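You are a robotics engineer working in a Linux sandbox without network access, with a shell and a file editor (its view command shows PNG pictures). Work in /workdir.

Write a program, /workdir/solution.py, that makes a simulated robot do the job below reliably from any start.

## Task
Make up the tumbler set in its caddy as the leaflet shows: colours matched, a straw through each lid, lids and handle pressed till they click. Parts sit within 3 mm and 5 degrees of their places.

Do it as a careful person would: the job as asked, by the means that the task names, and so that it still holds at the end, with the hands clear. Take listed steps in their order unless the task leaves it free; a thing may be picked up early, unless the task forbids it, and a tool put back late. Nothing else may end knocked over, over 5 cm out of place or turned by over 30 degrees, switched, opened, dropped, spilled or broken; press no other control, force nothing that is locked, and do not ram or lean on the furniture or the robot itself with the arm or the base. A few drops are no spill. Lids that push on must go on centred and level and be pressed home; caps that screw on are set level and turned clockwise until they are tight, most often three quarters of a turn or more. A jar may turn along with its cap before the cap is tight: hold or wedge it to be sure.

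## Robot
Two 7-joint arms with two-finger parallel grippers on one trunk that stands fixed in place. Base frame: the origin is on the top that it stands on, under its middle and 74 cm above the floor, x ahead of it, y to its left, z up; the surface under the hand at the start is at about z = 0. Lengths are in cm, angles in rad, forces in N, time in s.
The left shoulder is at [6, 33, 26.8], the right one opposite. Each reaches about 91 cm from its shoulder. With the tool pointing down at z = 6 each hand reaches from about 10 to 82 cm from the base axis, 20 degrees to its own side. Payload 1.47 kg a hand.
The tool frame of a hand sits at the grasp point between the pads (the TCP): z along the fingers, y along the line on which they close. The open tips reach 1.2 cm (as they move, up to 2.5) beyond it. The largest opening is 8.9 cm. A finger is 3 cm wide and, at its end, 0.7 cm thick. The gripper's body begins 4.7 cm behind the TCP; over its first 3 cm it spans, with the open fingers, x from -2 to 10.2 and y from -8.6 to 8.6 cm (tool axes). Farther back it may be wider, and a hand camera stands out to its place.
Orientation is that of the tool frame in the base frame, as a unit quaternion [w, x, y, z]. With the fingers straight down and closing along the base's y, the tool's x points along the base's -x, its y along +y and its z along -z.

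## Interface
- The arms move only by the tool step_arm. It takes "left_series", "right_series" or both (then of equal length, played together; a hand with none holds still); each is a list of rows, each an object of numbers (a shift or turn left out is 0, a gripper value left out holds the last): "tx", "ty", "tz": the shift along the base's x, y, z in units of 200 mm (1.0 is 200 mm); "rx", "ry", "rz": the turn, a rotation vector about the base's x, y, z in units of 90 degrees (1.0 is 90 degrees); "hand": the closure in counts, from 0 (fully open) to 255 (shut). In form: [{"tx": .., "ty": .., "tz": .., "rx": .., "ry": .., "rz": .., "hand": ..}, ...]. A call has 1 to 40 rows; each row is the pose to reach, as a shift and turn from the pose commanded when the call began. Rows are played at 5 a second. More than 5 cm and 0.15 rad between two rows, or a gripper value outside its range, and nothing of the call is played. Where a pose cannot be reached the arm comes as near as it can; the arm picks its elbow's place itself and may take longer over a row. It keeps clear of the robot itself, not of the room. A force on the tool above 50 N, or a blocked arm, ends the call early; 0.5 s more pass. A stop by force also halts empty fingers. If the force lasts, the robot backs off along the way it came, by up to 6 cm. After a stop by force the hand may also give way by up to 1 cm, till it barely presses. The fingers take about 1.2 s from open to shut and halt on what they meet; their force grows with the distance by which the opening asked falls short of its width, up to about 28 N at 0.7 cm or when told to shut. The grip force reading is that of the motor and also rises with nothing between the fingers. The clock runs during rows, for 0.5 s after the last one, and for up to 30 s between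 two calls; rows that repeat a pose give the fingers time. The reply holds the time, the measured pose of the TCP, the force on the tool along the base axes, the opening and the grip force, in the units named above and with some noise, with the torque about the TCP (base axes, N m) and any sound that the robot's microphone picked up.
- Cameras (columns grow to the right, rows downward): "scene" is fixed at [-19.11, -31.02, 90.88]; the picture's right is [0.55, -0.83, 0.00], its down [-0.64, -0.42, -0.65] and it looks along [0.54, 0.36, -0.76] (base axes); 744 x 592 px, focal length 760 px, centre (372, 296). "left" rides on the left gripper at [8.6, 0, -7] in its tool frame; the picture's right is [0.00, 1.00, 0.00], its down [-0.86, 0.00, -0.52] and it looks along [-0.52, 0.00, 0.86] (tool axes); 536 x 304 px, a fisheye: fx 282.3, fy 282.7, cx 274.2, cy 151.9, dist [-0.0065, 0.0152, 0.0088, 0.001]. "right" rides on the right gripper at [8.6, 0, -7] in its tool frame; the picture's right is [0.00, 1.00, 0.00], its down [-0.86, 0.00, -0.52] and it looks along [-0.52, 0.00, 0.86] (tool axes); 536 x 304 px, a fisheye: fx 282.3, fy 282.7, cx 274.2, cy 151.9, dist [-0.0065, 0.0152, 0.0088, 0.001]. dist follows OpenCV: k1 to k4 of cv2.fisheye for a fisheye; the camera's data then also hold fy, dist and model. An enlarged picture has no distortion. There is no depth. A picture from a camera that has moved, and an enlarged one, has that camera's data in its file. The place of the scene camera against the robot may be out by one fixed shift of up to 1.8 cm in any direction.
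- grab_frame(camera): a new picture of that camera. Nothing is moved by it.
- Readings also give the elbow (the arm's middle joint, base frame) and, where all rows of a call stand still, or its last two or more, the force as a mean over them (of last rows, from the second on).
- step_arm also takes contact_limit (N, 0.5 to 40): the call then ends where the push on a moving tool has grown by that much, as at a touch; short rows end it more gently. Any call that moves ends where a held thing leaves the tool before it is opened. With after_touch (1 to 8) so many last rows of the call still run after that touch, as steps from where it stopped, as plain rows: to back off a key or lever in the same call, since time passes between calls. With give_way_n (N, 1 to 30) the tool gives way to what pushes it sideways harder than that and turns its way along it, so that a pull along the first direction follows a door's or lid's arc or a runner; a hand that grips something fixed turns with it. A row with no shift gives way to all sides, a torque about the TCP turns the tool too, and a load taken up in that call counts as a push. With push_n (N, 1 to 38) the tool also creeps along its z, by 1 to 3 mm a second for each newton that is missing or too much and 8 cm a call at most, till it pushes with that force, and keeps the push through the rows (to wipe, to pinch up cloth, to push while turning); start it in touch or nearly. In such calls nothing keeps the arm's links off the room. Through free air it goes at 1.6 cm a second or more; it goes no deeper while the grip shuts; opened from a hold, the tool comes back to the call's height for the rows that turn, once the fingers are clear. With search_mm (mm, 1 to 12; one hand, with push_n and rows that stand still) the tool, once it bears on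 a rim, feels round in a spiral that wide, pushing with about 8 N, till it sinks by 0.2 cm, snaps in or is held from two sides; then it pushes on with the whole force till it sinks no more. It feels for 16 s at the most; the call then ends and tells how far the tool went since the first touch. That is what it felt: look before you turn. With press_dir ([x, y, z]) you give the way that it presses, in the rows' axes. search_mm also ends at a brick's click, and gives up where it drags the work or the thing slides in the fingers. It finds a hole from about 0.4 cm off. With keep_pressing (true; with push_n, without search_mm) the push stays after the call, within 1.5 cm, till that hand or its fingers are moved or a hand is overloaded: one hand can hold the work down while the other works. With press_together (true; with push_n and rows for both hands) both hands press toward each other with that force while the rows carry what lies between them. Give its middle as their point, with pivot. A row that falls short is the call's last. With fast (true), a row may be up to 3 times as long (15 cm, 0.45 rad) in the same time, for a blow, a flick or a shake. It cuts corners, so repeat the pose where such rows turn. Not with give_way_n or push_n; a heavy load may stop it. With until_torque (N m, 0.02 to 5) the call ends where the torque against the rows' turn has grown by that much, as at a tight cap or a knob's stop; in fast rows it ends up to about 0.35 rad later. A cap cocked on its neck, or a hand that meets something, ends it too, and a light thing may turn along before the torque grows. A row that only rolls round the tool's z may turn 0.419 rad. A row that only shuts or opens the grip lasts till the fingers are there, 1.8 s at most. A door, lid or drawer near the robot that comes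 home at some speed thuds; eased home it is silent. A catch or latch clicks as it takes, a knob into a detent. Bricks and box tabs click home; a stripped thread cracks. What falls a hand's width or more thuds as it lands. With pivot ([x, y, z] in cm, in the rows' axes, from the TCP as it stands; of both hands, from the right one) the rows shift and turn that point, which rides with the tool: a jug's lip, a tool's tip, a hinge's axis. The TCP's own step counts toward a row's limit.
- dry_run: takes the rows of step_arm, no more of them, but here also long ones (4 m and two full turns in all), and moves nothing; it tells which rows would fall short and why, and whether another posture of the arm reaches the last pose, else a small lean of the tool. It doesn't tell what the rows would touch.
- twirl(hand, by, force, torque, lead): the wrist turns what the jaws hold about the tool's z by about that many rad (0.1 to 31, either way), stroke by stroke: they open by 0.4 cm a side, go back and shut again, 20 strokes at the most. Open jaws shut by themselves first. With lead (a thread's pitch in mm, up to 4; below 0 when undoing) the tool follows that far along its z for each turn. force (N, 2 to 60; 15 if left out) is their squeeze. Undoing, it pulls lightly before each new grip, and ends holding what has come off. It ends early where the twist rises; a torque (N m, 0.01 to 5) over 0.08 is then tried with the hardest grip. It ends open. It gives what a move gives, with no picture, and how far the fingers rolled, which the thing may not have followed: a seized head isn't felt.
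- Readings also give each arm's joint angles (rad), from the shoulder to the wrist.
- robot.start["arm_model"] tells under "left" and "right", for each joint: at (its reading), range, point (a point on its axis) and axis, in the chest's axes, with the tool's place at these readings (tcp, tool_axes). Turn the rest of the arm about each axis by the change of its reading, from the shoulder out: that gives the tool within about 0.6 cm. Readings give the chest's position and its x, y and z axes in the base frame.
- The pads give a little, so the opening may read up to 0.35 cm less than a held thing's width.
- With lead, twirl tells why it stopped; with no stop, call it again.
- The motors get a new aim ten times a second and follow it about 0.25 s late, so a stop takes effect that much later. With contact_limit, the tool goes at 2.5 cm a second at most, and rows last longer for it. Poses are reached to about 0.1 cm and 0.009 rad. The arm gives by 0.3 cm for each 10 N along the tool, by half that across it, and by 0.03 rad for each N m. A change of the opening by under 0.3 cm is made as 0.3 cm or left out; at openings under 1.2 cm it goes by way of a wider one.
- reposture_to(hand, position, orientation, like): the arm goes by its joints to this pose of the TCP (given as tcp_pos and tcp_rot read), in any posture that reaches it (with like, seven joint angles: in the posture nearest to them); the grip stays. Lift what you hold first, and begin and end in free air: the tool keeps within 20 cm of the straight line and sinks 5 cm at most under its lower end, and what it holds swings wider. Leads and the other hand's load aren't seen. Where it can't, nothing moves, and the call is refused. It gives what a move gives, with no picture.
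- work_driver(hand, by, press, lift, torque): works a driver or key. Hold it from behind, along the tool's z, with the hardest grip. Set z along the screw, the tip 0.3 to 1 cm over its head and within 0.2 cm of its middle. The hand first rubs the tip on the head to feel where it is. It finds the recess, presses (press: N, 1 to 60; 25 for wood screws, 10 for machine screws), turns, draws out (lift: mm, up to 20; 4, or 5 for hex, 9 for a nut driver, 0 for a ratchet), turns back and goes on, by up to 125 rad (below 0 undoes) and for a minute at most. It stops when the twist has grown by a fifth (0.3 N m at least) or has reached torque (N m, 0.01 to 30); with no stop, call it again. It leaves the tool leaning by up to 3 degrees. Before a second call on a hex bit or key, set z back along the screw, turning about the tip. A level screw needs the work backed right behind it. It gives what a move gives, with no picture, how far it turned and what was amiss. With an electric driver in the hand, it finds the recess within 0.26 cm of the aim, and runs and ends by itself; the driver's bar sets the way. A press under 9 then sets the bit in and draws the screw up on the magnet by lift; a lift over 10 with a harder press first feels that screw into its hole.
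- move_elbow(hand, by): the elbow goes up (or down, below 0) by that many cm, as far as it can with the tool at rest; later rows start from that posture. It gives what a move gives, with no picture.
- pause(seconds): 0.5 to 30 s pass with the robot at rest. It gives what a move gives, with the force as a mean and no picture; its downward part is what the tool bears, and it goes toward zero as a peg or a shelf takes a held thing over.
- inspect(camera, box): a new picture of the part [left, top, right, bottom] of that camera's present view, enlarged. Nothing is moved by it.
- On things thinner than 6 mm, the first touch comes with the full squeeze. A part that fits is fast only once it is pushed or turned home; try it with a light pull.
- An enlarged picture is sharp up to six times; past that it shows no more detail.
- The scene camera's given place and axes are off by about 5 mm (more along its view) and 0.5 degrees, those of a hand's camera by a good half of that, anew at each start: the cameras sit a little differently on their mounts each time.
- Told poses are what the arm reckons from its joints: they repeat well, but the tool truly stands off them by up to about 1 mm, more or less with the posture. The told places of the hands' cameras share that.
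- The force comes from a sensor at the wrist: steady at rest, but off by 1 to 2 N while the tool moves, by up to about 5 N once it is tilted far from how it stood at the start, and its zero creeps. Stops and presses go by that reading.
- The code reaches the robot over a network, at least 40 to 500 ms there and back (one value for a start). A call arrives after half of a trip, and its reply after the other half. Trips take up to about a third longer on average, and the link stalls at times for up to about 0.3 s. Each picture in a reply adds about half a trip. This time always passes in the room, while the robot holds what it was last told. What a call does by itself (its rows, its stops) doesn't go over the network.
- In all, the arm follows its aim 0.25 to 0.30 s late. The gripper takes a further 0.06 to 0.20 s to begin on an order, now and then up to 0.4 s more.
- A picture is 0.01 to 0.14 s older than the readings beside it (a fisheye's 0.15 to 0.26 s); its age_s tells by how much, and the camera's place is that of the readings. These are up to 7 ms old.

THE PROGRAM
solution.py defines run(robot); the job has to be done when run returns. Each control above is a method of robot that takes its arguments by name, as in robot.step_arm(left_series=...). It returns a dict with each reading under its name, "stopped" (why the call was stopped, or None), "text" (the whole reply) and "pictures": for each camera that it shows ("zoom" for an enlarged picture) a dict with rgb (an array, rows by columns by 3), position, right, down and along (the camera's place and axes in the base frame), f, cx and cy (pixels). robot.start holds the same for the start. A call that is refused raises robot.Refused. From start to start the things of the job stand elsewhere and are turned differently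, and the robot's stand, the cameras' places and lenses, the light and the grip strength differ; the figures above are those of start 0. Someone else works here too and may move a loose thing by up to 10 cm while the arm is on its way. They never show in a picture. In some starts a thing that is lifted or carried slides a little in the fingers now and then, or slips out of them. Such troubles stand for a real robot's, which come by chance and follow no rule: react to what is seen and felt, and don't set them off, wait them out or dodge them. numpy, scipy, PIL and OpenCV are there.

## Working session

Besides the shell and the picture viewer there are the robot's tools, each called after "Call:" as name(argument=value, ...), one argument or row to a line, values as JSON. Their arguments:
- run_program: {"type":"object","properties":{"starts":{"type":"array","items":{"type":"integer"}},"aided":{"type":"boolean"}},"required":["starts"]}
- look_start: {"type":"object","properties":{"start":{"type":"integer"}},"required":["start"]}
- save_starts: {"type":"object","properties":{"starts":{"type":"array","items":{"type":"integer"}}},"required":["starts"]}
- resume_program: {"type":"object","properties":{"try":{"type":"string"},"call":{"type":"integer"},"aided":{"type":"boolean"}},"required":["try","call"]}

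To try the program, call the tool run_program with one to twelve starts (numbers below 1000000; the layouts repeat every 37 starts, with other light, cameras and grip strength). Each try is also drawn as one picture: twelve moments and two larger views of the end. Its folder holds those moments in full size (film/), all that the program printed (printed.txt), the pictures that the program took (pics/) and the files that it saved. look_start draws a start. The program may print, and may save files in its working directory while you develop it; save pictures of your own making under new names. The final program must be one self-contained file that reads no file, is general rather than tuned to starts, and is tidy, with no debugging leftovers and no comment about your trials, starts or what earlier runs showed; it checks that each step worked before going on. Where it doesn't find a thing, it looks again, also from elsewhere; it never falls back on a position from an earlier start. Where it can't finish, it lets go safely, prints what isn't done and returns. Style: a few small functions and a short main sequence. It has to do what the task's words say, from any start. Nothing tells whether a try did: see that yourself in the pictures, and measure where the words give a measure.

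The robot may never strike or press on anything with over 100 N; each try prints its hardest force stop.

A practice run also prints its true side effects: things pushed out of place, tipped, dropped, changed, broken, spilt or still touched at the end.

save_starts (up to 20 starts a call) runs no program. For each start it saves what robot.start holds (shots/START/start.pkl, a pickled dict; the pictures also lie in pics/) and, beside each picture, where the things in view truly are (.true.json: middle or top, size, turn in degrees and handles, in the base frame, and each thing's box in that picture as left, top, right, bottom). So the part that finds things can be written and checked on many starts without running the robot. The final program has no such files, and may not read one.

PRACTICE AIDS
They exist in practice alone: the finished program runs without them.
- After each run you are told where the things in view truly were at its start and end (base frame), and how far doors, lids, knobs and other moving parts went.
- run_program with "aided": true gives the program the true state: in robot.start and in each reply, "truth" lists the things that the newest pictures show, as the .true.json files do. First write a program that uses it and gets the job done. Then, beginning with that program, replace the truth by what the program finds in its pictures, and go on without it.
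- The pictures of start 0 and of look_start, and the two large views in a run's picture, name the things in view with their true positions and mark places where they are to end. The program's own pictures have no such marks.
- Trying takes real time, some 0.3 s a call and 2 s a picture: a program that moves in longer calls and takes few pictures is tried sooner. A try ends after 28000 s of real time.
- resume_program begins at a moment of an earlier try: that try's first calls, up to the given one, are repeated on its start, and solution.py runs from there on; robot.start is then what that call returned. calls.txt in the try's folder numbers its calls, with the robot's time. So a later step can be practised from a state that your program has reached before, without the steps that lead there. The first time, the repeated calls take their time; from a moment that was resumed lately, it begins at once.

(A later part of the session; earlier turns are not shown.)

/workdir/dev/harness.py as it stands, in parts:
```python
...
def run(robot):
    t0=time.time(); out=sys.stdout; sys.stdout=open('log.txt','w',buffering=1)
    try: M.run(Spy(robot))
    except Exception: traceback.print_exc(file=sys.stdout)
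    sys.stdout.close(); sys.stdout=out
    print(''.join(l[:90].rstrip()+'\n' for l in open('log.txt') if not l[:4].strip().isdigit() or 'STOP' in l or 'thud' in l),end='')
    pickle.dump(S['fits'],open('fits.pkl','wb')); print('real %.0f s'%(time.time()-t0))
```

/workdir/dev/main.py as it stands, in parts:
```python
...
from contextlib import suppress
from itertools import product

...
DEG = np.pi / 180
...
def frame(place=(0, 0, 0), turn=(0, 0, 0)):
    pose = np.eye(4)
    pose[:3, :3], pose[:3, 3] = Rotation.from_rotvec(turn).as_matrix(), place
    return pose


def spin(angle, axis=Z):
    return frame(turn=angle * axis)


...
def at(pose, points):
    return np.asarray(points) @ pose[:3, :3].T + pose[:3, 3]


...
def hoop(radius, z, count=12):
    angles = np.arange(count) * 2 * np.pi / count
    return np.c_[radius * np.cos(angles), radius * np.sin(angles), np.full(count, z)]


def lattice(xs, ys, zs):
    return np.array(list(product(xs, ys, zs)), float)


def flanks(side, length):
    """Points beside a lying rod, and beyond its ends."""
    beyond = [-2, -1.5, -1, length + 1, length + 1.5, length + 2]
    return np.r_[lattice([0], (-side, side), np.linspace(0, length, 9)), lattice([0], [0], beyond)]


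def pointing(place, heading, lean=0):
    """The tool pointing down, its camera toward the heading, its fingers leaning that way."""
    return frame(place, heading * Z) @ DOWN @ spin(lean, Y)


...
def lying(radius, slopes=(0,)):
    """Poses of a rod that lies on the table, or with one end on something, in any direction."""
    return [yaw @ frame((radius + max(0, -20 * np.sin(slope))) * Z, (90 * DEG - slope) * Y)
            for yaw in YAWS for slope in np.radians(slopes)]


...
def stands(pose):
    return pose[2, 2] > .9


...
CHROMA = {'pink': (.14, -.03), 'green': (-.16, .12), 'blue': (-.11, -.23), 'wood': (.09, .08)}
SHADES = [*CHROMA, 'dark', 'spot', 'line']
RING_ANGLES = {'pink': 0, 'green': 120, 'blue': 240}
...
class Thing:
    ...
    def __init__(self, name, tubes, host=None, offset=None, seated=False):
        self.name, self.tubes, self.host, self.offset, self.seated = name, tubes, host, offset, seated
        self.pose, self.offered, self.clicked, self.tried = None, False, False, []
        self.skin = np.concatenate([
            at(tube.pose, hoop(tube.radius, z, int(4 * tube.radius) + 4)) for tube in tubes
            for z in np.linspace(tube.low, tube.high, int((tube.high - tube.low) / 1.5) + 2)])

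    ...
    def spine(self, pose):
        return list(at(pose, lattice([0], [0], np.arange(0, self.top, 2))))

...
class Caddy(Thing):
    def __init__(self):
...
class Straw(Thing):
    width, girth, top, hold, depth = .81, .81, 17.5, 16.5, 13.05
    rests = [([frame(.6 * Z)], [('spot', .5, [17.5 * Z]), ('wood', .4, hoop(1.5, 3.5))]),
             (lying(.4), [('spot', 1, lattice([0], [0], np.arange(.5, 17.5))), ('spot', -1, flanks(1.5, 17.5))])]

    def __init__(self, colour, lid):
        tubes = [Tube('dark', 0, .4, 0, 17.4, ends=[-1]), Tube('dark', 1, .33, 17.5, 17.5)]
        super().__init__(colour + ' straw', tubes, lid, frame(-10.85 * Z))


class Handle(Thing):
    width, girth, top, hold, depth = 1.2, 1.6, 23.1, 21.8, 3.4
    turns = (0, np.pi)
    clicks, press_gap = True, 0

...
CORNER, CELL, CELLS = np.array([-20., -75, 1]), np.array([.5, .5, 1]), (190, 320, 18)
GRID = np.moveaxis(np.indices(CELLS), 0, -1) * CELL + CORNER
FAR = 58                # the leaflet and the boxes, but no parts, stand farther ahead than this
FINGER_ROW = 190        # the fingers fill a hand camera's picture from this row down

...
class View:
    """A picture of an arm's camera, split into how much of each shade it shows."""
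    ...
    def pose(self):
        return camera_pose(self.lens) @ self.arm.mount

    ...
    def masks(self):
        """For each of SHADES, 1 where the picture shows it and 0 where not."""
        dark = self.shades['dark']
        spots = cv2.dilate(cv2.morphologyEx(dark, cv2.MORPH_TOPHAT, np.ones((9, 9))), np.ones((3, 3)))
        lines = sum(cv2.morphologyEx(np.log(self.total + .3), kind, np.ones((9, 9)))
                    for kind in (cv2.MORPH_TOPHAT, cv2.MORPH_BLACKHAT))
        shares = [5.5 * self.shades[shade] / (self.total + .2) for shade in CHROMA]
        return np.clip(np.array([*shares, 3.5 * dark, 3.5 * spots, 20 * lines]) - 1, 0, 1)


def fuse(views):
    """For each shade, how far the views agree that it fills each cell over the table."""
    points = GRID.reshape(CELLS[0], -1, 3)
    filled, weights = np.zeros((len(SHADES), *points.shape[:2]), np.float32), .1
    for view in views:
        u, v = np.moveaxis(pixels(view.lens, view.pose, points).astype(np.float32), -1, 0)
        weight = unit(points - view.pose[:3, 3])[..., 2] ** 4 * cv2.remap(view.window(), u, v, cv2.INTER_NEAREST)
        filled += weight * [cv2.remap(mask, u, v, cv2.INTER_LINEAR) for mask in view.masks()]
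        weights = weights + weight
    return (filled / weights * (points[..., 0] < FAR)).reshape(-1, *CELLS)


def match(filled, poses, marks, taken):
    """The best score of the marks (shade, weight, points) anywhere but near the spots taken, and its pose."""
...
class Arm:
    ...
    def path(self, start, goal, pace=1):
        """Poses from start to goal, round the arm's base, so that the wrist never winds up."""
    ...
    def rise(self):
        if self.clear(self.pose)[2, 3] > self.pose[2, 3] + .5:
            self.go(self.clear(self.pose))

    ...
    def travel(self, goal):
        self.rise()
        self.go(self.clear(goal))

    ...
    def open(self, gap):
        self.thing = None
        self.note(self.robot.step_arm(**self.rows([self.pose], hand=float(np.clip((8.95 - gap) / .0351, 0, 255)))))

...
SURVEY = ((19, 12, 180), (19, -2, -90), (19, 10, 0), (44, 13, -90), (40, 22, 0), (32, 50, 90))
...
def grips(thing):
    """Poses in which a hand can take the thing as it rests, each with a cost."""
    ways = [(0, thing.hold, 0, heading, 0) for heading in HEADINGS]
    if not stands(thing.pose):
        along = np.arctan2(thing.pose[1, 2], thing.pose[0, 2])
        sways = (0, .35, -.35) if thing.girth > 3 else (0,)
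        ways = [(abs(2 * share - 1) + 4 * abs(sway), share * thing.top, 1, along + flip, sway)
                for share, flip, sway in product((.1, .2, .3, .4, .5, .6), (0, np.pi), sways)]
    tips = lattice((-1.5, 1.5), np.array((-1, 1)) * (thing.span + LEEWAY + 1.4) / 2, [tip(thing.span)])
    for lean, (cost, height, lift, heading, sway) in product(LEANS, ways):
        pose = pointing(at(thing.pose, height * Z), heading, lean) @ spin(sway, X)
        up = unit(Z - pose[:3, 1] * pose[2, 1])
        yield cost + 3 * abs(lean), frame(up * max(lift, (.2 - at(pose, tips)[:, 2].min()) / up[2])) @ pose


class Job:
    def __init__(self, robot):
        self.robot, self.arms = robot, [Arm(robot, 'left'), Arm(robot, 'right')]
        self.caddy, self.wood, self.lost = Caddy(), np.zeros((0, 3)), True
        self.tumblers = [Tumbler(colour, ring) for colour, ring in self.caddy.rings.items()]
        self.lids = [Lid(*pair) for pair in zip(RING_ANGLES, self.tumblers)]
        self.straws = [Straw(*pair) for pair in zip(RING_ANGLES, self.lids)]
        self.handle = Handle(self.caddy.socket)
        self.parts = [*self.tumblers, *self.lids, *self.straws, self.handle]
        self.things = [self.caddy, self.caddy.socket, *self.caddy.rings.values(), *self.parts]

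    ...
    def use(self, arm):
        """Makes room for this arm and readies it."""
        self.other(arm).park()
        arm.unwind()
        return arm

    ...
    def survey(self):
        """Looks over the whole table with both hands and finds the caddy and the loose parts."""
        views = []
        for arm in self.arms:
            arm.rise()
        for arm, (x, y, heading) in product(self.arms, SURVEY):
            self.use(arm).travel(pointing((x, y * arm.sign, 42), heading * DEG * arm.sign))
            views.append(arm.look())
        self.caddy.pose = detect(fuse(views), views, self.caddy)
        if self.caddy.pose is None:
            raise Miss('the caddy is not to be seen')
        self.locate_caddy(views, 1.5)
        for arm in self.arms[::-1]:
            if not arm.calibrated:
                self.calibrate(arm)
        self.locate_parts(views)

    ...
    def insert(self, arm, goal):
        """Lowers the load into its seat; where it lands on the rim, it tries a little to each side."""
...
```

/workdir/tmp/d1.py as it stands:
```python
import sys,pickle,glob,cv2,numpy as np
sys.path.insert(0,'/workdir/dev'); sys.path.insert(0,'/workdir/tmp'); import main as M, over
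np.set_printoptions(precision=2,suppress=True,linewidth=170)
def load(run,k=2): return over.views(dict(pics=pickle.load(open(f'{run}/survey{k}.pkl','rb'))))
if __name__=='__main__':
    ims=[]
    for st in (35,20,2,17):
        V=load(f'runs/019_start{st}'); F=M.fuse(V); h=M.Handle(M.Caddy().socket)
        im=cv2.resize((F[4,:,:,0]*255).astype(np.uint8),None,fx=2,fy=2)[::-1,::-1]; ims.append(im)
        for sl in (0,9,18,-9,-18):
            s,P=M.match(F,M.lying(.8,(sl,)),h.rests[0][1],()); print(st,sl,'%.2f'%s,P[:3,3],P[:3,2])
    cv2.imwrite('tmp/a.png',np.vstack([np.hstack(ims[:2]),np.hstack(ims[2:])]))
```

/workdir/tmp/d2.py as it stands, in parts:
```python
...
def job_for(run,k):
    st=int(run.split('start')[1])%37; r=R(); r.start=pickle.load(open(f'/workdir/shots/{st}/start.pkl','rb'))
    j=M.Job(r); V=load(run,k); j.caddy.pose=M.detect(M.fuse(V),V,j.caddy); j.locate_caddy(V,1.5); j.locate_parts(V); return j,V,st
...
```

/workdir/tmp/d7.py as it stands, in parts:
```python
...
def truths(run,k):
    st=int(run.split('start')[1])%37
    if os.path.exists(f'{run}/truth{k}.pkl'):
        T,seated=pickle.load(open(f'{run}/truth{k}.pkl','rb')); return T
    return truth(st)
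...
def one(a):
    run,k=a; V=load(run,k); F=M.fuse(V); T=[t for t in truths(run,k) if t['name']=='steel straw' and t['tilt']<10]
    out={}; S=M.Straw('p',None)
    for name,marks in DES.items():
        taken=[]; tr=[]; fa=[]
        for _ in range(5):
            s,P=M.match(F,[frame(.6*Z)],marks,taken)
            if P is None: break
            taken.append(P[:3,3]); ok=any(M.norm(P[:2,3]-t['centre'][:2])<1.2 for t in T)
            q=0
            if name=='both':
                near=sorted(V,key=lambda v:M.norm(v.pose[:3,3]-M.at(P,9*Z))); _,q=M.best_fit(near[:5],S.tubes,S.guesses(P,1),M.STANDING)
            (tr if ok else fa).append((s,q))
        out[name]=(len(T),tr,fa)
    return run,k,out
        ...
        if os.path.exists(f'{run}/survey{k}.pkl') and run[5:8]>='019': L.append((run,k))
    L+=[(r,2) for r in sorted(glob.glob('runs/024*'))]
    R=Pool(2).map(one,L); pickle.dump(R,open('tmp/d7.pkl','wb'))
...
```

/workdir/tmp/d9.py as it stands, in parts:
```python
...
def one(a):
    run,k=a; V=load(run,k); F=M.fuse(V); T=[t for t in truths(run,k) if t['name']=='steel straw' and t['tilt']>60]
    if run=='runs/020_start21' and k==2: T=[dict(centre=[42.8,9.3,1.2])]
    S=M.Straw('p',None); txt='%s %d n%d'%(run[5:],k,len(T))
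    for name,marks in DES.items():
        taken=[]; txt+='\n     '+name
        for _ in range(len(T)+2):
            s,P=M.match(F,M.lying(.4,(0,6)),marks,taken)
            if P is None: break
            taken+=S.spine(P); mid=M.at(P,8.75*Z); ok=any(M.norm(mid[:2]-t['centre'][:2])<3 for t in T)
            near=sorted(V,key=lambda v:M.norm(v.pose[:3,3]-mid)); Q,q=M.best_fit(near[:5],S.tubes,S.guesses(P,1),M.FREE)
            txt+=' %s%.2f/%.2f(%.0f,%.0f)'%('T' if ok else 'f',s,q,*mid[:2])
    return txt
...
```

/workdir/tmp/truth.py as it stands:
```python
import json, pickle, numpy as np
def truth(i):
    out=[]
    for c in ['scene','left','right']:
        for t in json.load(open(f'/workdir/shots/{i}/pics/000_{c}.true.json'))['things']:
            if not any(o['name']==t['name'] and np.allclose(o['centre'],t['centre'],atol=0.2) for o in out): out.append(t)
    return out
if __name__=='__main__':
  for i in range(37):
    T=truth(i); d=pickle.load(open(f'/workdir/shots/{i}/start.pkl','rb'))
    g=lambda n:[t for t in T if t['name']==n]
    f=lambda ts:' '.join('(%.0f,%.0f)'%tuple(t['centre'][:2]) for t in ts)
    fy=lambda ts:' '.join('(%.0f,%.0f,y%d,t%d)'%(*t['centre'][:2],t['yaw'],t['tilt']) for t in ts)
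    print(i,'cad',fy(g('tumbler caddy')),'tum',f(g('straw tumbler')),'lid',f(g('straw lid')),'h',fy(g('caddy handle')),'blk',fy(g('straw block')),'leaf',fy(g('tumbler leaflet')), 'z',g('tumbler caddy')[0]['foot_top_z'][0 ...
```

```bash
cd /workdir && python - <<'EOF'
s=open('dev/main.py').read()
def rep(a,b):
    global s
    assert s.count(a)==1,a
    s=s.replace(a,b)
rep("SHADES = [*CHROMA, 'dark', 'spot', 'line']","SHADES = [*CHROMA, 'dark', 'line']")
rep("""        dark = self.shades['dark']
        spots = cv2.dilate(cv2.morphologyEx(dark, cv2.MORPH_TOPHAT, np.ones((9, 9))), np.ones((3, 3)))
""","")
rep("3.5 * dark, 3.5 * spots, 20 * lines","3.5 * self.shades['dark'], 20 * lines")
rep("""    rests = [([frame(.6 * Z)], [('spot', .5, [17.5 * Z]), ('wood', .4, hoop(1.5, 3.5))]),
             (lying(.4), [('spot', 1, lattice([0], [0], np.arange(.5, 17.5))), ('spot', -1, flanks(1.5, 17.5))])]
""","")
rep("""        super().__init__(colour + ' straw', tubes, lid, frame(-10.85 * Z))
""","""        super().__init__(colour + ' straw', tubes, lid, frame(-10.85 * Z))
        rod = lattice([0], [0], range(17, 0, -1))
        in_block = [('line', .46, rod[:10]), ('wood', .23, hoop(1.5, 3.5)), ('dark', .08, [17.5 * Z]),
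                    ('dark', -.12, rod[3:10])]
        fallen = [('line', 1, rod), ('line', -1, flanks(1.5, 17.5)), ('wood', -1, flanks(3, 17.5)), ('dark', -.7, rod)]
        self.rests = [([frame(.6 * Z)], in_block), (lying(.4, (0, 6)), fallen)]
""")
rep("""FAR = 58                # the leaflet and the boxes, but no parts, stand farther ahead than this
""","")
rep("""    return (filled / weights * (points[..., 0] < FAR)).reshape(-1, *CELLS)""",
"""    filled[len(CHROMA):] *= np.interp(points[..., 0], (50, 62), (1, 0))     # far ahead, dark lines are print
    return (filled / weights).reshape(-1, *CELLS)""")
rep("""        yield cost + 3 * abs(lean), frame(""","""        cost += 3 * abs(lean) + .5 * lift * max(0, pose[0, 3] - 42)
        yield cost, frame(""")
rep("""        views = []
        for arm in self.arms:
            arm.rise()
        for arm, (x, y, heading) in product(self.arms, SURVEY):
            self.use(arm).travel(pointing((x, y * arm.sign, 42), heading * DEG * arm.sign))
""","""        views, shift = [], next(self.shifts)
        for arm in self.arms:
            arm.rise()
        for arm, (x, y, heading) in product(self.arms, SURVEY):
            self.use(arm).travel(pointing(shift + (x, y * arm.sign, 42), heading * DEG * arm.sign))
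""")
rep("""        self.caddy, self.wood, self.lost = Caddy(), np.zeros((0, 3)), True
""","""        self.caddy, self.wood, self.lost = Caddy(), np.zeros((0, 3)), True
        self.shifts = cycle([0 * X, 3 * X, 2 * (X - Y - Z), 2 * (X + Y - Z)])     # each survey from other places
""")
rep("from itertools import product","from itertools import cycle, product")
open('dev/main.py','w').write(s)
EOF
cat > tmp/d13.py <<'EOF'
from d7 import *
def one(a):
    run,k=a; T=truths(run,k); sc=[]; m0=M.match
    def m(*a): r=m0(*a); sc.append((a[2][0][0],len(a[1]),r[0])); return r
    M.match=m; j,V,st=job_for(run,k); M.match=m0; txt=''
    for p in j.parts:
        nm=p.name.split()[-1]
        if p.pose is None: txt+=' %s NONE'%p.name; continue
        mid=M.at(p.pose,(1.1 if nm=='lid' else p.top/2)*Z); d=min([mid-t['centre'] for t in T if t['name'].endswith(nm)]+[np.ones(3)*99],key=M.norm)
        if M.norm(d)>.9 or nm=='straw' and not M.stands(p.pose): txt+=' %s %s err %s;'%(p.name,mid[:2].round(),d.round(1))
    return '%s %d h%.2f s%s %s'%(run[5:],k,sc[1][2],np.array([s for sh,n,s in sc if sh=='line' and n==1]),txt)
if __name__=='__main__':
    L=[(r,k) for r,k,_ in pickle.load(open('tmp/d7.pkl','rb')) if r[5:8]!='023' or r[-2:] in('22','33')]
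    print('\n'.join(Pool(2).map(one,L)))
EOF
time python tmp/d13.py
```

```text
024_start31 1 h1.02 s[0.64 0.64 0.63] 
024_start30 1 h0.96 s[0.67 0.65 0.59] 
024_start29 1 h0.96 s[0.68 0.66 0.63] 
024_start27 1 h0.98 s[0.7  0.69 0.68] 
024_start25 1 h0.94 s[0.65 0.65 0.64] 
024_start24 1 h0.91 s[0.66 0.64 0.64] 
023_start33 1 h0.99 s[0.66 0.65 0.65] 
023_start22 1 h0.99 s[0.68 0.66 0.61] 
020_start9 1 h1.03 s[0.67 0.67 0.64] 
020_start35 1 h0.65 s[0.66 0.61 0.59] 
020_start21 1 h1.05 s[0.63 0.63 0.61] 
020_start20 1 h0.75 s[0.65 0.61 0.6 ] 
020_start2 1 h0.80 s[0.67 0.65 0.63] 
020_start19 1 h1.03 s[0.7  0.69 0.68] 
020_start18 1 h0.99 s[0.64 0.63 0.57] 
020_start15 1 h0.67 s[0.67 0.66 0.65] 
020_start14 1 h0.83 s[0.62 0.62 0.62] 
020_start13 1 h0.99 s[0.66 0.61 0.59] 
020_start12 1 h0.96 s[0.67 0.66 0.64] 
020_start10 1 h0.95 s[0.65 0.62 0.59] 
019_start8 2 h0.96 s[0.64 0.63 0.62] 
019_start6 2 h0.96 s[0.72 0.7  0.68] 
019_start35 2 h0.66 s[0.65 0.63 0.58] 
019_start34 2 h0.97 s[0.64 0.63 0.6 ]  pink tumbler [  9. -15.] err [-39.1 -34.9  -0. ]; green tumbler [ 9. 12.] err [-39.1  -7.9  -0. ];
019_start28 2 h0.91 s[0.65 0.63 0.62] 
019_start26 2 h0.92 s[0.7  0.69 0.68] 
019_start23 2 h0.95 s[0.67 0.64 0.64] 
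019_start20 2 h0.76 s[0.65 0.63 0.6 ]  handle [42. -7.] err [-0.2  0.3 -1.1];
019_start2 2 h0.80 s[0.67 0.63 0.63] 
019_start17 2 h0.75 s[0.66 0.64 0.57] 
019_start11 2 h0.89 s[0.68 0.66 0.65] 
019_start10 2 h0.95 s[0.67 0.6  0.59] 
024_start24 2 h0.92 s[0.64 0.44 0.44]  green straw [36.  5.] err [-0.1  0.3  0. ]; blue straw [ 26. -17.] err [0.3 0.1 0. ];
024_start25 2 h0.96 s[0.54 0.49 0.49]  pink straw [ 46. -22.] err [14.2  2.7  9. ]; green straw [ 32. -26.] err [ 0.2 -0.6 -0.8]; blue straw [46.  6.] err [ 0.2 -0.2 -0. ];
024_start27 2 h0.99 s[0.45 0.45 0.45]  pink straw [ 27. -10.] err [-0.2 -0.  -0.2]; green straw NONE blue straw NONE
024_start29 2 h0.99 s[0.34 0.34 0.34]  pink straw [21. -3.] err [-0.1 -0.1 -0.7]; green straw [ 52. -12.] err [11.7 -8.4 -0.4]; blue straw [17. -3.] err [ 0.1 -0.2 -0.2];
024_start30 2 h0.92 s[0.63 0.43 0.43]  green straw NONE blue straw NONE
024_start31 2 h0.99 s[0.33 0.33 0.33]  pink straw NONE green straw NONE blue straw NONE
real	4m12.737s
user	7m19.821s
sys	0m29.138s
```

```bash
cd /workdir && python - <<'EOF'
s=open('dev/main.py').read()
a="""    filled[len(CHROMA):] *= np.interp(points[..., 0], (50, 62), (1, 0))     # far ahead, dark lines are print
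"""
assert a in s
s=s.replace(a,"""    for shade, fade in FADES.items():
        filled[SHADES.index(shade)] *= np.interp(points[..., 0], fade, (1, 0))
""")
s=s.replace("""FINGER_ROW =""","""FADES = {'dark': (55, 61), 'line': (48, 62)}    # so far ahead these shades are print on the leaflet or a box
FINGER_ROW =""",1)
open('dev/main.py','w').write(s)
EOF
cat > tmp/d14.py <<'EOF'
from d7 import *
rod=lattice([0],[0],range(17,0,-1)); side=lambda s: lattice([0],(-s,s),np.linspace(0,17.5,9))
ends=lattice([0],[0],(-2,-1.5,-1,18.5,19,19.5))
FE=[('line',rod),('line',side(1.5)),('line',ends),('wood',side(2.5)),('dark',rod),('dark',side(1.5)),('line',side(3))]
def feat(F,P):
    f=[]
    for sh,p in FE:
        c=np.rint((M.at(P,p)-M.CORNER)/M.CELL).astype(int); c[:,2]=c[:,2].clip(0,17); f.append(F[M.SHADES.index(sh),c[:,0],c[:,1],c[:,2]].mean())
    return np.array(f)
def one(a):
    run,k=a; V=load(run,k); F=M.fuse(V); T=[t for t in truths(run,k) if t['name']=='steel straw' and t['tilt']>60]
    if run=='runs/020_start21' and k==2: T=[dict(centre=[42.8,9.3,1.2],yaw=None)]
    out=[]
    for t in T:
        C=[frame(np.add(t['centre'],(dx,dy,0)),y*M.DEG*Z)@M.spin(90*M.DEG,M.Y)@frame(-8.75*Z) for y in ([t['yaw']+90] if t['yaw'] is not None else range(0,180,2)) for dx in(-.4,0,.4) for dy in(-.4,0,.4)]
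        out.append((run,True,max((feat(F,P) for P in C),key=lambda f:f[0]-f[1]),t['centre'][:2]))
    S=M.Straw('p',None)
    for marks in ([('line',1,rod),('line',-1,flanks(1.5,17.5)),('wood',-1,side(3)),('dark',-.7,rod)],[('line',1,rod),('line',-.6,flanks(1.5,17.5)),('dark',-.7,rod),('dark',.5,side(1.5))],[('line',1,rod),('line',-.6,flanks(1.5,17.5)),('dark',-.3,rod)]):
        taken=[]
        for _ in range(5):
            s,P=M.match(F,M.lying(.4),marks,taken); taken+=S.spine(P); mid=M.at(P,8.75*Z)
            if all(M.norm(mid[:2]-t['centre'][:2])>8 for t in T): out.append((run,False,feat(F,P),mid[:2]))
    return out
if __name__=='__main__':
    L=[(r,2) for r in sorted(glob.glob('runs/024*'))]+[('runs/020_start21',2),('runs/020_start21',3),('runs/020_start20',1),('runs/020_start19',1),('runs/020_start13',1)]
    L.remove(('runs/020_start21',3))
    R=sum(Pool(2).map(one,L),[]); pickle.dump(R,open('tmp/d14.pkl','wb'))
    for r in R:
        if r[1]: print(r[0][5:],r[2],r[3])
    from scipy.optimize import minimize
    X=np.array([r[2] for r in R]); y=np.array([1 if r[1] else -1 for r in R]); c=np.where(y>0,4,1)
    for use in (range(7),(0,1,2,3,4,5),(0,1,3,4,5),(0,1,3,4)):
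        use=list(use); A=X[:,use]
        w=minimize(lambda w:(c*np.maximum(0,.1-y*(A@w[:-1]-w[-1]))**2).sum()+.05*(w[:-1]**2).sum(),np.ones(len(use)+1)*.1).x
        s=A@w[:-1]; print(use,w,'\n    true',s[y>0],'\n    false',np.sort(s[y<0])[::-1][:10])
EOF
time python tmp/d14.py
```

```text
024_start24 [0.91 0.5  0.   0.   0.31 0.41 0.31] [35.8, 4.7]
024_start24 [0.91 0.11 0.45 0.   0.19 0.04 0.01] [25.4, -17.0]
024_start25 [0.92 0.43 0.47 0.   0.16 0.32 0.27] [24.5, 15.3]
024_start25 [0.89 0.13 0.04 0.   0.09 0.01 0.03] [45.9, 5.8]
024_start25 [0.86 0.14 0.26 0.   0.03 0.   0.  ] [31.8, -25.2]
024_start27 [0.83 0.2  0.13 0.14 0.1  0.12 0.23] [44.7, -19.4]
024_start27 [0.95 0.12 0.1  0.02 0.13 0.   0.1 ] [26.8, -10.2]
024_start29 [0.61 0.36 0.   0.   0.1  0.05 0.25] [21.1, -2.8]
024_start29 [0.93 0.31 0.09 0.   0.09 0.01 0.18] [17.3, -2.4]
024_start29 [0.97 0.57 0.01 0.   0.29 0.65 0.56] [40.0, -4.0]
024_start30 [0.85 0.34 0.   0.   0.33 0.21 0.17] [24.0, -23.1]
024_start30 [0.83 0.37 0.36 0.   0.13 0.1  0.17] [20.0, -24.9]
024_start31 [0.89 0.69 0.2  0.   0.22 0.56 0.67] [31.8, 8.8]
024_start31 [0.97 0.64 0.27 0.   0.31 0.72 0.6 ] [27.4, 5.0]
024_start31 [0.94 0.56 0.52 0.   0.52 0.46 0.52] [32.7, 10.6]
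020_start21 [0.76 0.24 0.06 0.   0.27 0.29 0.24] [42.8, 9.3]
[0, 1, 2, 3, 4, 5, 6] [ 0.79 -0.12 -0.1   0.04 -0.2  -0.2   0.33  0.57] 
    true [0.62 0.62 0.62 0.67 0.63 0.65 0.73 0.49 0.72 0.69 0.58 0.58 0.66 0.65 0.59 0.53] 
    false [0.63 0.63 0.63 0.61 0.59 0.59 0.58 0.58 0.58 0.57]
[0, 1, 2, 3, 4, 5] [ 0.76  0.1  -0.06  0.1  -0.22 -0.12  0.57] 
    true [0.63 0.63 0.64 0.67 0.65 0.62 0.7  0.47 0.71 0.65 0.58 0.6  0.62 0.63 0.57 0.5 ] 
    false [0.61 0.61 0.61 0.61 0.6  0.6  0.6  0.58 0.57 0.56]
[0, 1, 3, 4, 5] [ 0.7   0.1   0.12 -0.23 -0.09  0.54] 
    true [0.58 0.6  0.62 0.62 0.61 0.58 0.65 0.44 0.66 0.61 0.54 0.58 0.59 0.61 0.56 0.47] 
    false [0.59 0.59 0.59 0.59 0.56 0.56 0.56 0.55 0.53 0.53]
[0, 1, 3, 4] [ 0.67 -0.01  0.1  -0.26  0.49] 
    true [0.53 0.56 0.57 0.57 0.57 0.54 0.6  0.38 0.59 0.57 0.48 0.52 0.54 0.57 0.49 0.43] 
    false [0.54 0.54 0.54 0.53 0.5  0.5  0.5  0.49 0.49 0.49]
real	0m48.632s
user	1m16.559s
sys	0m4.256s
```

```bash
cd /workdir && cat > tmp/d15.py <<'EOF'
from d2 import *
import cv2
def masks(v):
    rgb=cv2.GaussianBlur((v.lens['rgb']/v.arm.tint).astype(np.float32),(0,0),.7); rgb/=np.percentile(rgb.max(2),75)
    g=np.log(rgb.min(2)+.1); t=cv2.morphologyEx(g,cv2.MORPH_TOPHAT,np.ones((7,7))); t=cv2.dilate(t,np.ones((3,3)))
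    m=m0(v); m[0]=np.clip(t/.05-1,0,1); return m
m0=M.View.masks; M.View.masks=masks
rows=[]
for run,k in (('runs/024_start24',2),('runs/024_start25',2),('runs/020_start21',2),('runs/024_start29',2),('runs/024_start30',2),('runs/024_start27',2)):
    F=M.fuse(load(run,k)); rows.append(np.hstack([cv2.resize((F[s,40:170,70:220,0]*255).astype(np.uint8),None,fx=2.6,fy=2.6)[::-1,::-1] for s in (0,5)]))
cv2.imwrite('tmp/a.png',np.vstack([np.hstack(rows[i:i+2]) for i in (0,2,4)]))
EOF
python tmp/d15.py
```

```text
(no output)
```

View /workdir/tmp/a.png

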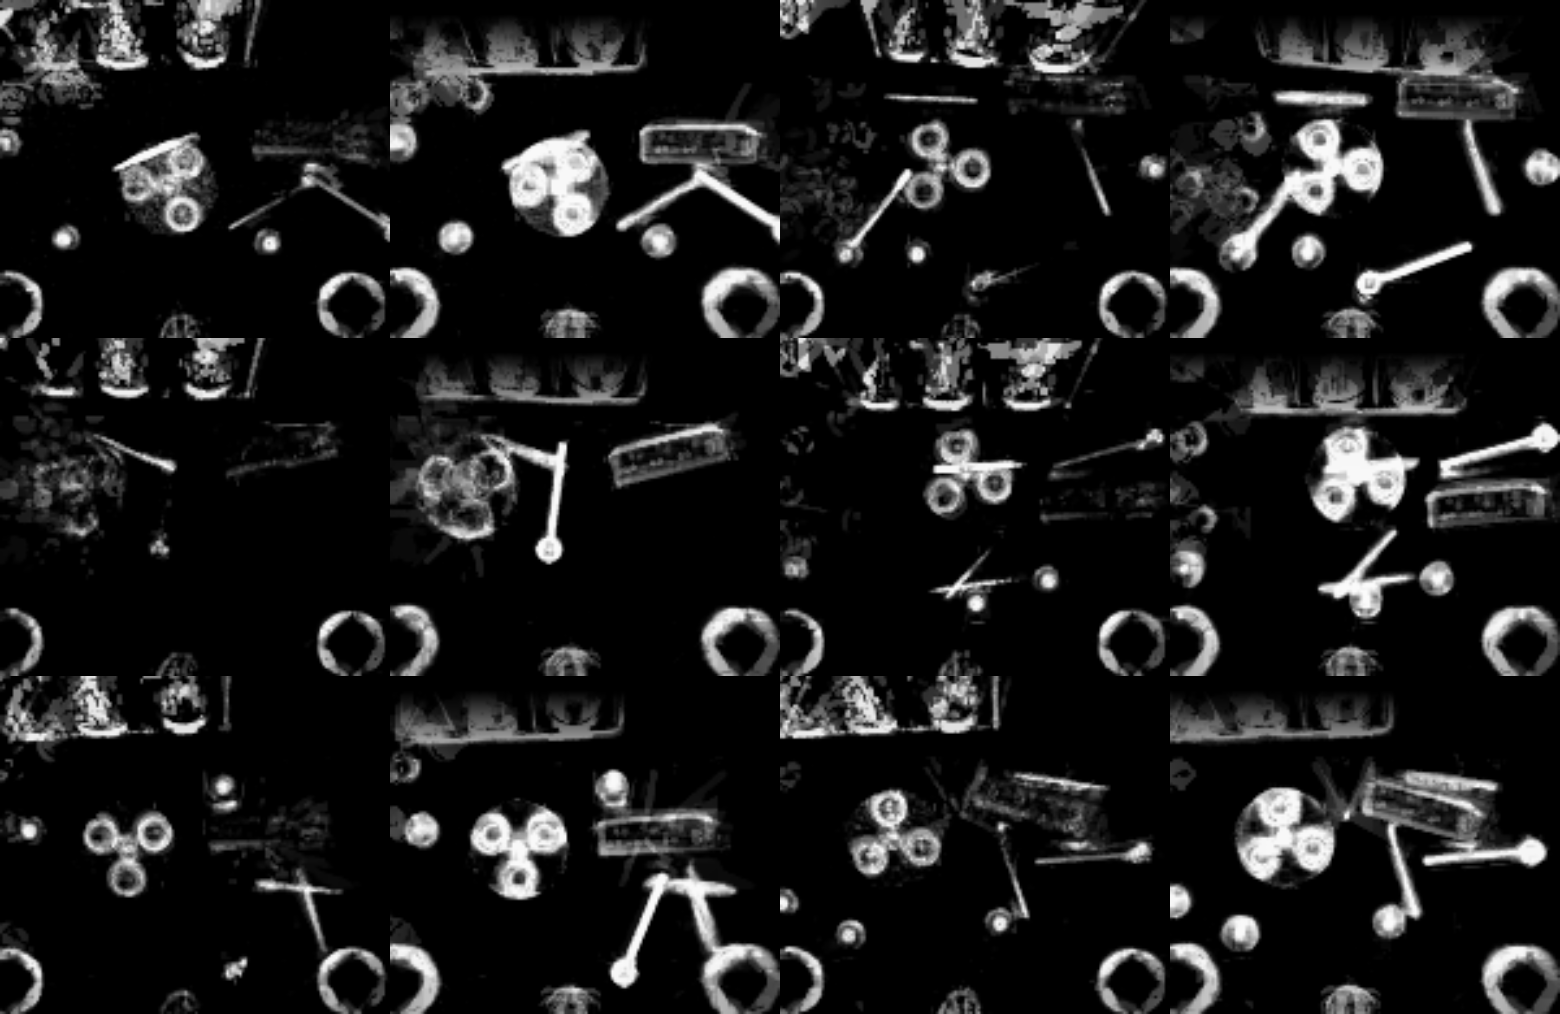

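```bash
cd /workdir && python - <<'EOF'
s=open('dev/main.py').read()
def rep(a,b):
    global s
    assert s.count(a)==1,a
    s=s.replace(a,b)
rep("'dark', 'line']","'dark', 'line', 'gleam']")
rep("""        lines = sum(cv2.morphologyEx(np.log(self.total + .3), kind, np.ones((9, 9)))
                    for kind in (cv2.MORPH_TOPHAT, cv2.MORPH_BLACKHAT))
""","""        gleams, strokes = (cv2.morphologyEx(np.log(self.total + .3), kind, np.ones((9, 9)))
                           for kind in (cv2.MORPH_TOPHAT, cv2.MORPH_BLACKHAT))
        thin = [20 * (gleams + strokes), 25 * cv2.dilate(gleams, np.ones((3, 3)))]
""")
rep("20 * lines]","*thin]")
open('dev/main.py','w').write(s)
s=open('tmp/d14.py').read()
rep("('line',side(3))]","('line',side(3)),('gleam',rod),('gleam',side(1.5))]")
rep("[('line',1,rod),('line',-.6,flanks(1.5,17.5)),('dark',-.3,rod)]","[('gleam',1,rod),('gleam',-1,flanks(1.5,17.5)),('dark',-.5,rod),('line',.5,rod)]")
rep("(range(7),(0,1,2,3,4,5),(0,1,3,4,5),(0,1,3,4))","(range(9),(0,4,7,8),(0,4,5,7,8),(0,2,4,7,8),(0,3,4,7,8))")
rep("f[0]-f[1])","f[0]-f[1]+f[7]-f[8])")
open('tmp/d14.py','w').write(s)
EOF
time python tmp/d14.py
```

```text
024_start24 [0.91 0.5  0.   0.   0.31 0.41 0.31 0.9  0.26] [35.8, 4.7]
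024_start24 [0.83 0.13 0.46 0.   0.1  0.02 0.05 0.45 0.11] [25.4, -17.0]
024_start25 [0.92 0.43 0.47 0.   0.16 0.32 0.27 0.91 0.2 ] [24.5, 15.3]
024_start25 [0.89 0.13 0.04 0.   0.09 0.01 0.03 0.76 0.05] [45.9, 5.8]
024_start25 [0.83 0.16 0.15 0.   0.04 0.   0.   0.56 0.03] [31.8, -25.2]
024_start27 [0.83 0.2  0.13 0.14 0.1  0.12 0.23 0.83 0.2 ] [44.7, -19.4]
024_start27 [0.93 0.13 0.1  0.01 0.12 0.   0.08 0.51 0.08] [26.8, -10.2]
024_start29 [0.61 0.36 0.   0.   0.1  0.05 0.25 0.3  0.25] [21.1, -2.8]
024_start29 [0.93 0.31 0.09 0.   0.09 0.01 0.18 0.74 0.18] [17.3, -2.4]
024_start29 [0.97 0.57 0.01 0.   0.29 0.65 0.56 0.9  0.38] [40.0, -4.0]
024_start30 [0.86 0.37 0.05 0.   0.21 0.25 0.21 0.7  0.07] [24.0, -23.1]
024_start30 [0.78 0.39 0.51 0.   0.07 0.09 0.21 0.68 0.14] [20.0, -24.9]
024_start31 [0.94 0.74 0.03 0.   0.24 0.65 0.66 0.92 0.51] [31.8, 8.8]
024_start31 [0.98 0.66 0.25 0.   0.26 0.67 0.61 0.98 0.44] [27.4, 5.0]
024_start31 [0.92 0.62 0.52 0.   0.21 0.51 0.55 0.87 0.41] [32.7, 10.6]
020_start21 [0.76 0.24 0.06 0.   0.27 0.29 0.24 0.77 0.12] [42.8, 9.3]
[0, 1, 2, 3, 4, 5, 6, 7, 8] [ 0.62 -0.   -0.03  0.05  0.02 -0.39  0.91 -0.03 -0.9   0.38] 
    true [0.43 0.43 0.47 0.51 0.47 0.48 0.56 0.35 0.55 0.49 0.54 0.48 0.44 0.47 0.46 0.45] 
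    false [0.42 0.35 0.34 0.34 0.34 0.34 0.34 0.33 0.33 0.32]
[0, 4, 7, 8] [ 0.65 -0.2   0.12 -0.4   0.45] 
    true [0.53 0.53 0.59 0.63 0.59 0.53 0.61 0.32 0.6  0.53 0.57 0.52 0.46 0.53 0.5  0.48] 
    false [0.48 0.46 0.46 0.45 0.44 0.44 0.43 0.43 0.43 0.43]
[0, 4, 5, 7, 8] [ 0.64 -0.22  0.02  0.11 -0.41  0.44] 
    true [0.52 0.51 0.58 0.62 0.58 0.52 0.6  0.31 0.58 0.52 0.56 0.51 0.45 0.52 0.49 0.47] 
    false [0.46 0.45 0.45 0.44 0.43 0.43 0.42 0.42 0.42 0.42]
[0, 2, 4, 7, 8] [ 0.71 -0.05 -0.23  0.11 -0.41  0.47] 
    true [0.56 0.54 0.61 0.67 0.62 0.56 0.65 0.34 0.64 0.56 0.6  0.53 0.49 0.55 0.5  0.5 ] 
    false [0.49 0.49 0.49 0.45 0.45 0.45 0.45 0.45 0.45 0.45]
[0, 3, 4, 7, 8] [ 0.65  0.1  -0.2   0.11 -0.39  0.45] 
    true [0.53 0.52 0.59 0.63 0.58 0.54 0.61 0.31 0.6  0.52 0.56 0.51 0.46 0.52 0.49 0.48] 
    false [0.47 0.46 0.46 0.44 0.44 0.44 0.43 0.43 0.43 0.42]
real	0m53.631s
user	1m23.806s
sys	0m4.713s
```

```bash
cd /workdir && python - <<'EOF'
s=open('dev/main.py').read()
def rep(a,b):
    global s
    assert s.count(a)==1,a
    s=s.replace(a,b)
rep("[('line', 1, rod), ('line', -1, flanks(1.5, 17.5)), ('wood', -1, flanks(3, 17.5)), ('dark', -.7, rod)]","[('line', .7, rod), ('gleam', .15, rod), ('gleam', -.45, flanks(1.5, 17.5)), ('dark', -.2, rod)]")
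open('dev/main.py','w').write(s)
s=open('tmp/d13.py').read()
rep("""L=[(r,k) for r,k,_ in pickle.load(open('tmp/d7.pkl','rb')) if r[5:8]!='023' or r[-2:] in('22','33')]""","""L=[(r,2) for r in sorted(glob.glob('runs/024*'))]+[('runs/020_start21',2),('runs/020_start35',1),('runs/020_start15',1),('runs/019_start35',2)]""")
rep("if sh=='line' and n==1]","if sh=='line']")
open('tmp/d13.py','w').write(s)
EOF
time python tmp/d13.py
```

```text
024_start24 2 h0.92 s[0.64 0.44 0.67 0.59 0.54 0.44 0.59 0.54 0.53]  green straw [36.  5.] err [-0.1  0.3  0. ]; blue straw [ 26. -17.] err [ 0.3  0.1 -0. ];
024_start25 2 h0.96 s[0.54 0.49 0.68 0.67 0.67 0.49 0.68 0.67 0.59]  pink straw [ 46. -22.] err [14.2  2.7  9. ]; green straw [ 32. -25.] err [-0.  -0.2 -0. ]; blue straw [25. 15.] err [ 0.4 -0.6 -0.6];
024_start27 2 h0.99 s[0.45 0.66 0.6  0.57 0.45 0.66 0.57 0.55 0.45 0.57 0.55 0.54]  pink straw [ 45. -19.] err [-0.  -0.1 -0.7]; green straw [ 27. -10.] err [-0.2 -0.  -0.2]; blue straw [35. 13.] err [-3.3 11.9 -8.3];
024_start29 2 h0.99 s[0.34 0.69 0.67 0.66 0.34 0.69 0.67 0.56 0.34 0.67 0.56 0.55]  pink straw [40. -4.] err [-0.2  0.3 -1.1]; green straw [21. -3.] err [-0.1 -0.1 -0.7]; blue straw [17. -3.] err [ 0.1 -0.2 -0.2];
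024_start30 2 h0.92 s[0.63 0.43 0.63 0.6  0.59 0.43 0.6  0.59 0.57]  green straw [ 24. -23.] err [-0.1  0.3  0.3]; blue straw [ 20. -25.] err [0.1 0.1 0.3];
024_start31 2 h0.99 s[0.33 0.64 0.61 0.6  0.33 0.64 0.61 0.58 0.33 0.61 0.58 0.57]  pink straw [32.  9.] err [-0.1  0.1 -0.3]; green straw [28.  5.] err [ 0.2  0.1 -1.1]; blue straw [33.  8.] err [ 1.2 -0.6 -1.7];
020_start21 2 h0.98 s[0.47 0.54 0.46 0.47 0.46 0.47 0.46]  pink tumbler [32. 20.] err [ 13.4 -20.3  -3.5]; green tumbler [65. 43.] err [ 15.9 -12.2  -3.9]; blue tumbler [38. 25.] err [  8.5 -20.1  -4.6]; pink lid NONE green lid NONE blue lid NONE pink straw [43.  9.] err [ 2.7 20.7 -9.2]; green straw NONE blue straw NONE
020_start35 1 h0.65 s[0.66 0.61 0.59] 
020_start15 1 h0.67 s[0.67 0.66 0.65] 
019_start35 2 h0.66 s[0.65 0.63 0.58] 
real	1m24.614s
user	2m17.813s
sys	0m8.904s
```

```bash
cd /workdir && cat > solution.py <<'EOF'
import sys
sys.path.insert(0,'/workdir/dev')
import harness as H, numpy as np
def run(robot):
    rng=np.random.default_rng(int(robot.start['left_tcp_pos'][2]*100))
    H.DROP[str(rng.choice(['pink','green','blue']))+' straw']=rng.uniform(.05,1)
    H.run(robot)
EOF
sed -i "s/if not l\[:4\].strip().isdigit() or 'STOP' in l or 'thud' in l/if (not l[:4].strip().isdigit() or 'STOP' in l or 'DROP' in l) and not l.startswith(('right_','left_'))/" dev/harness.py; cp solution.py tmp/stub_drop.py
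```

```text
(no output)
```

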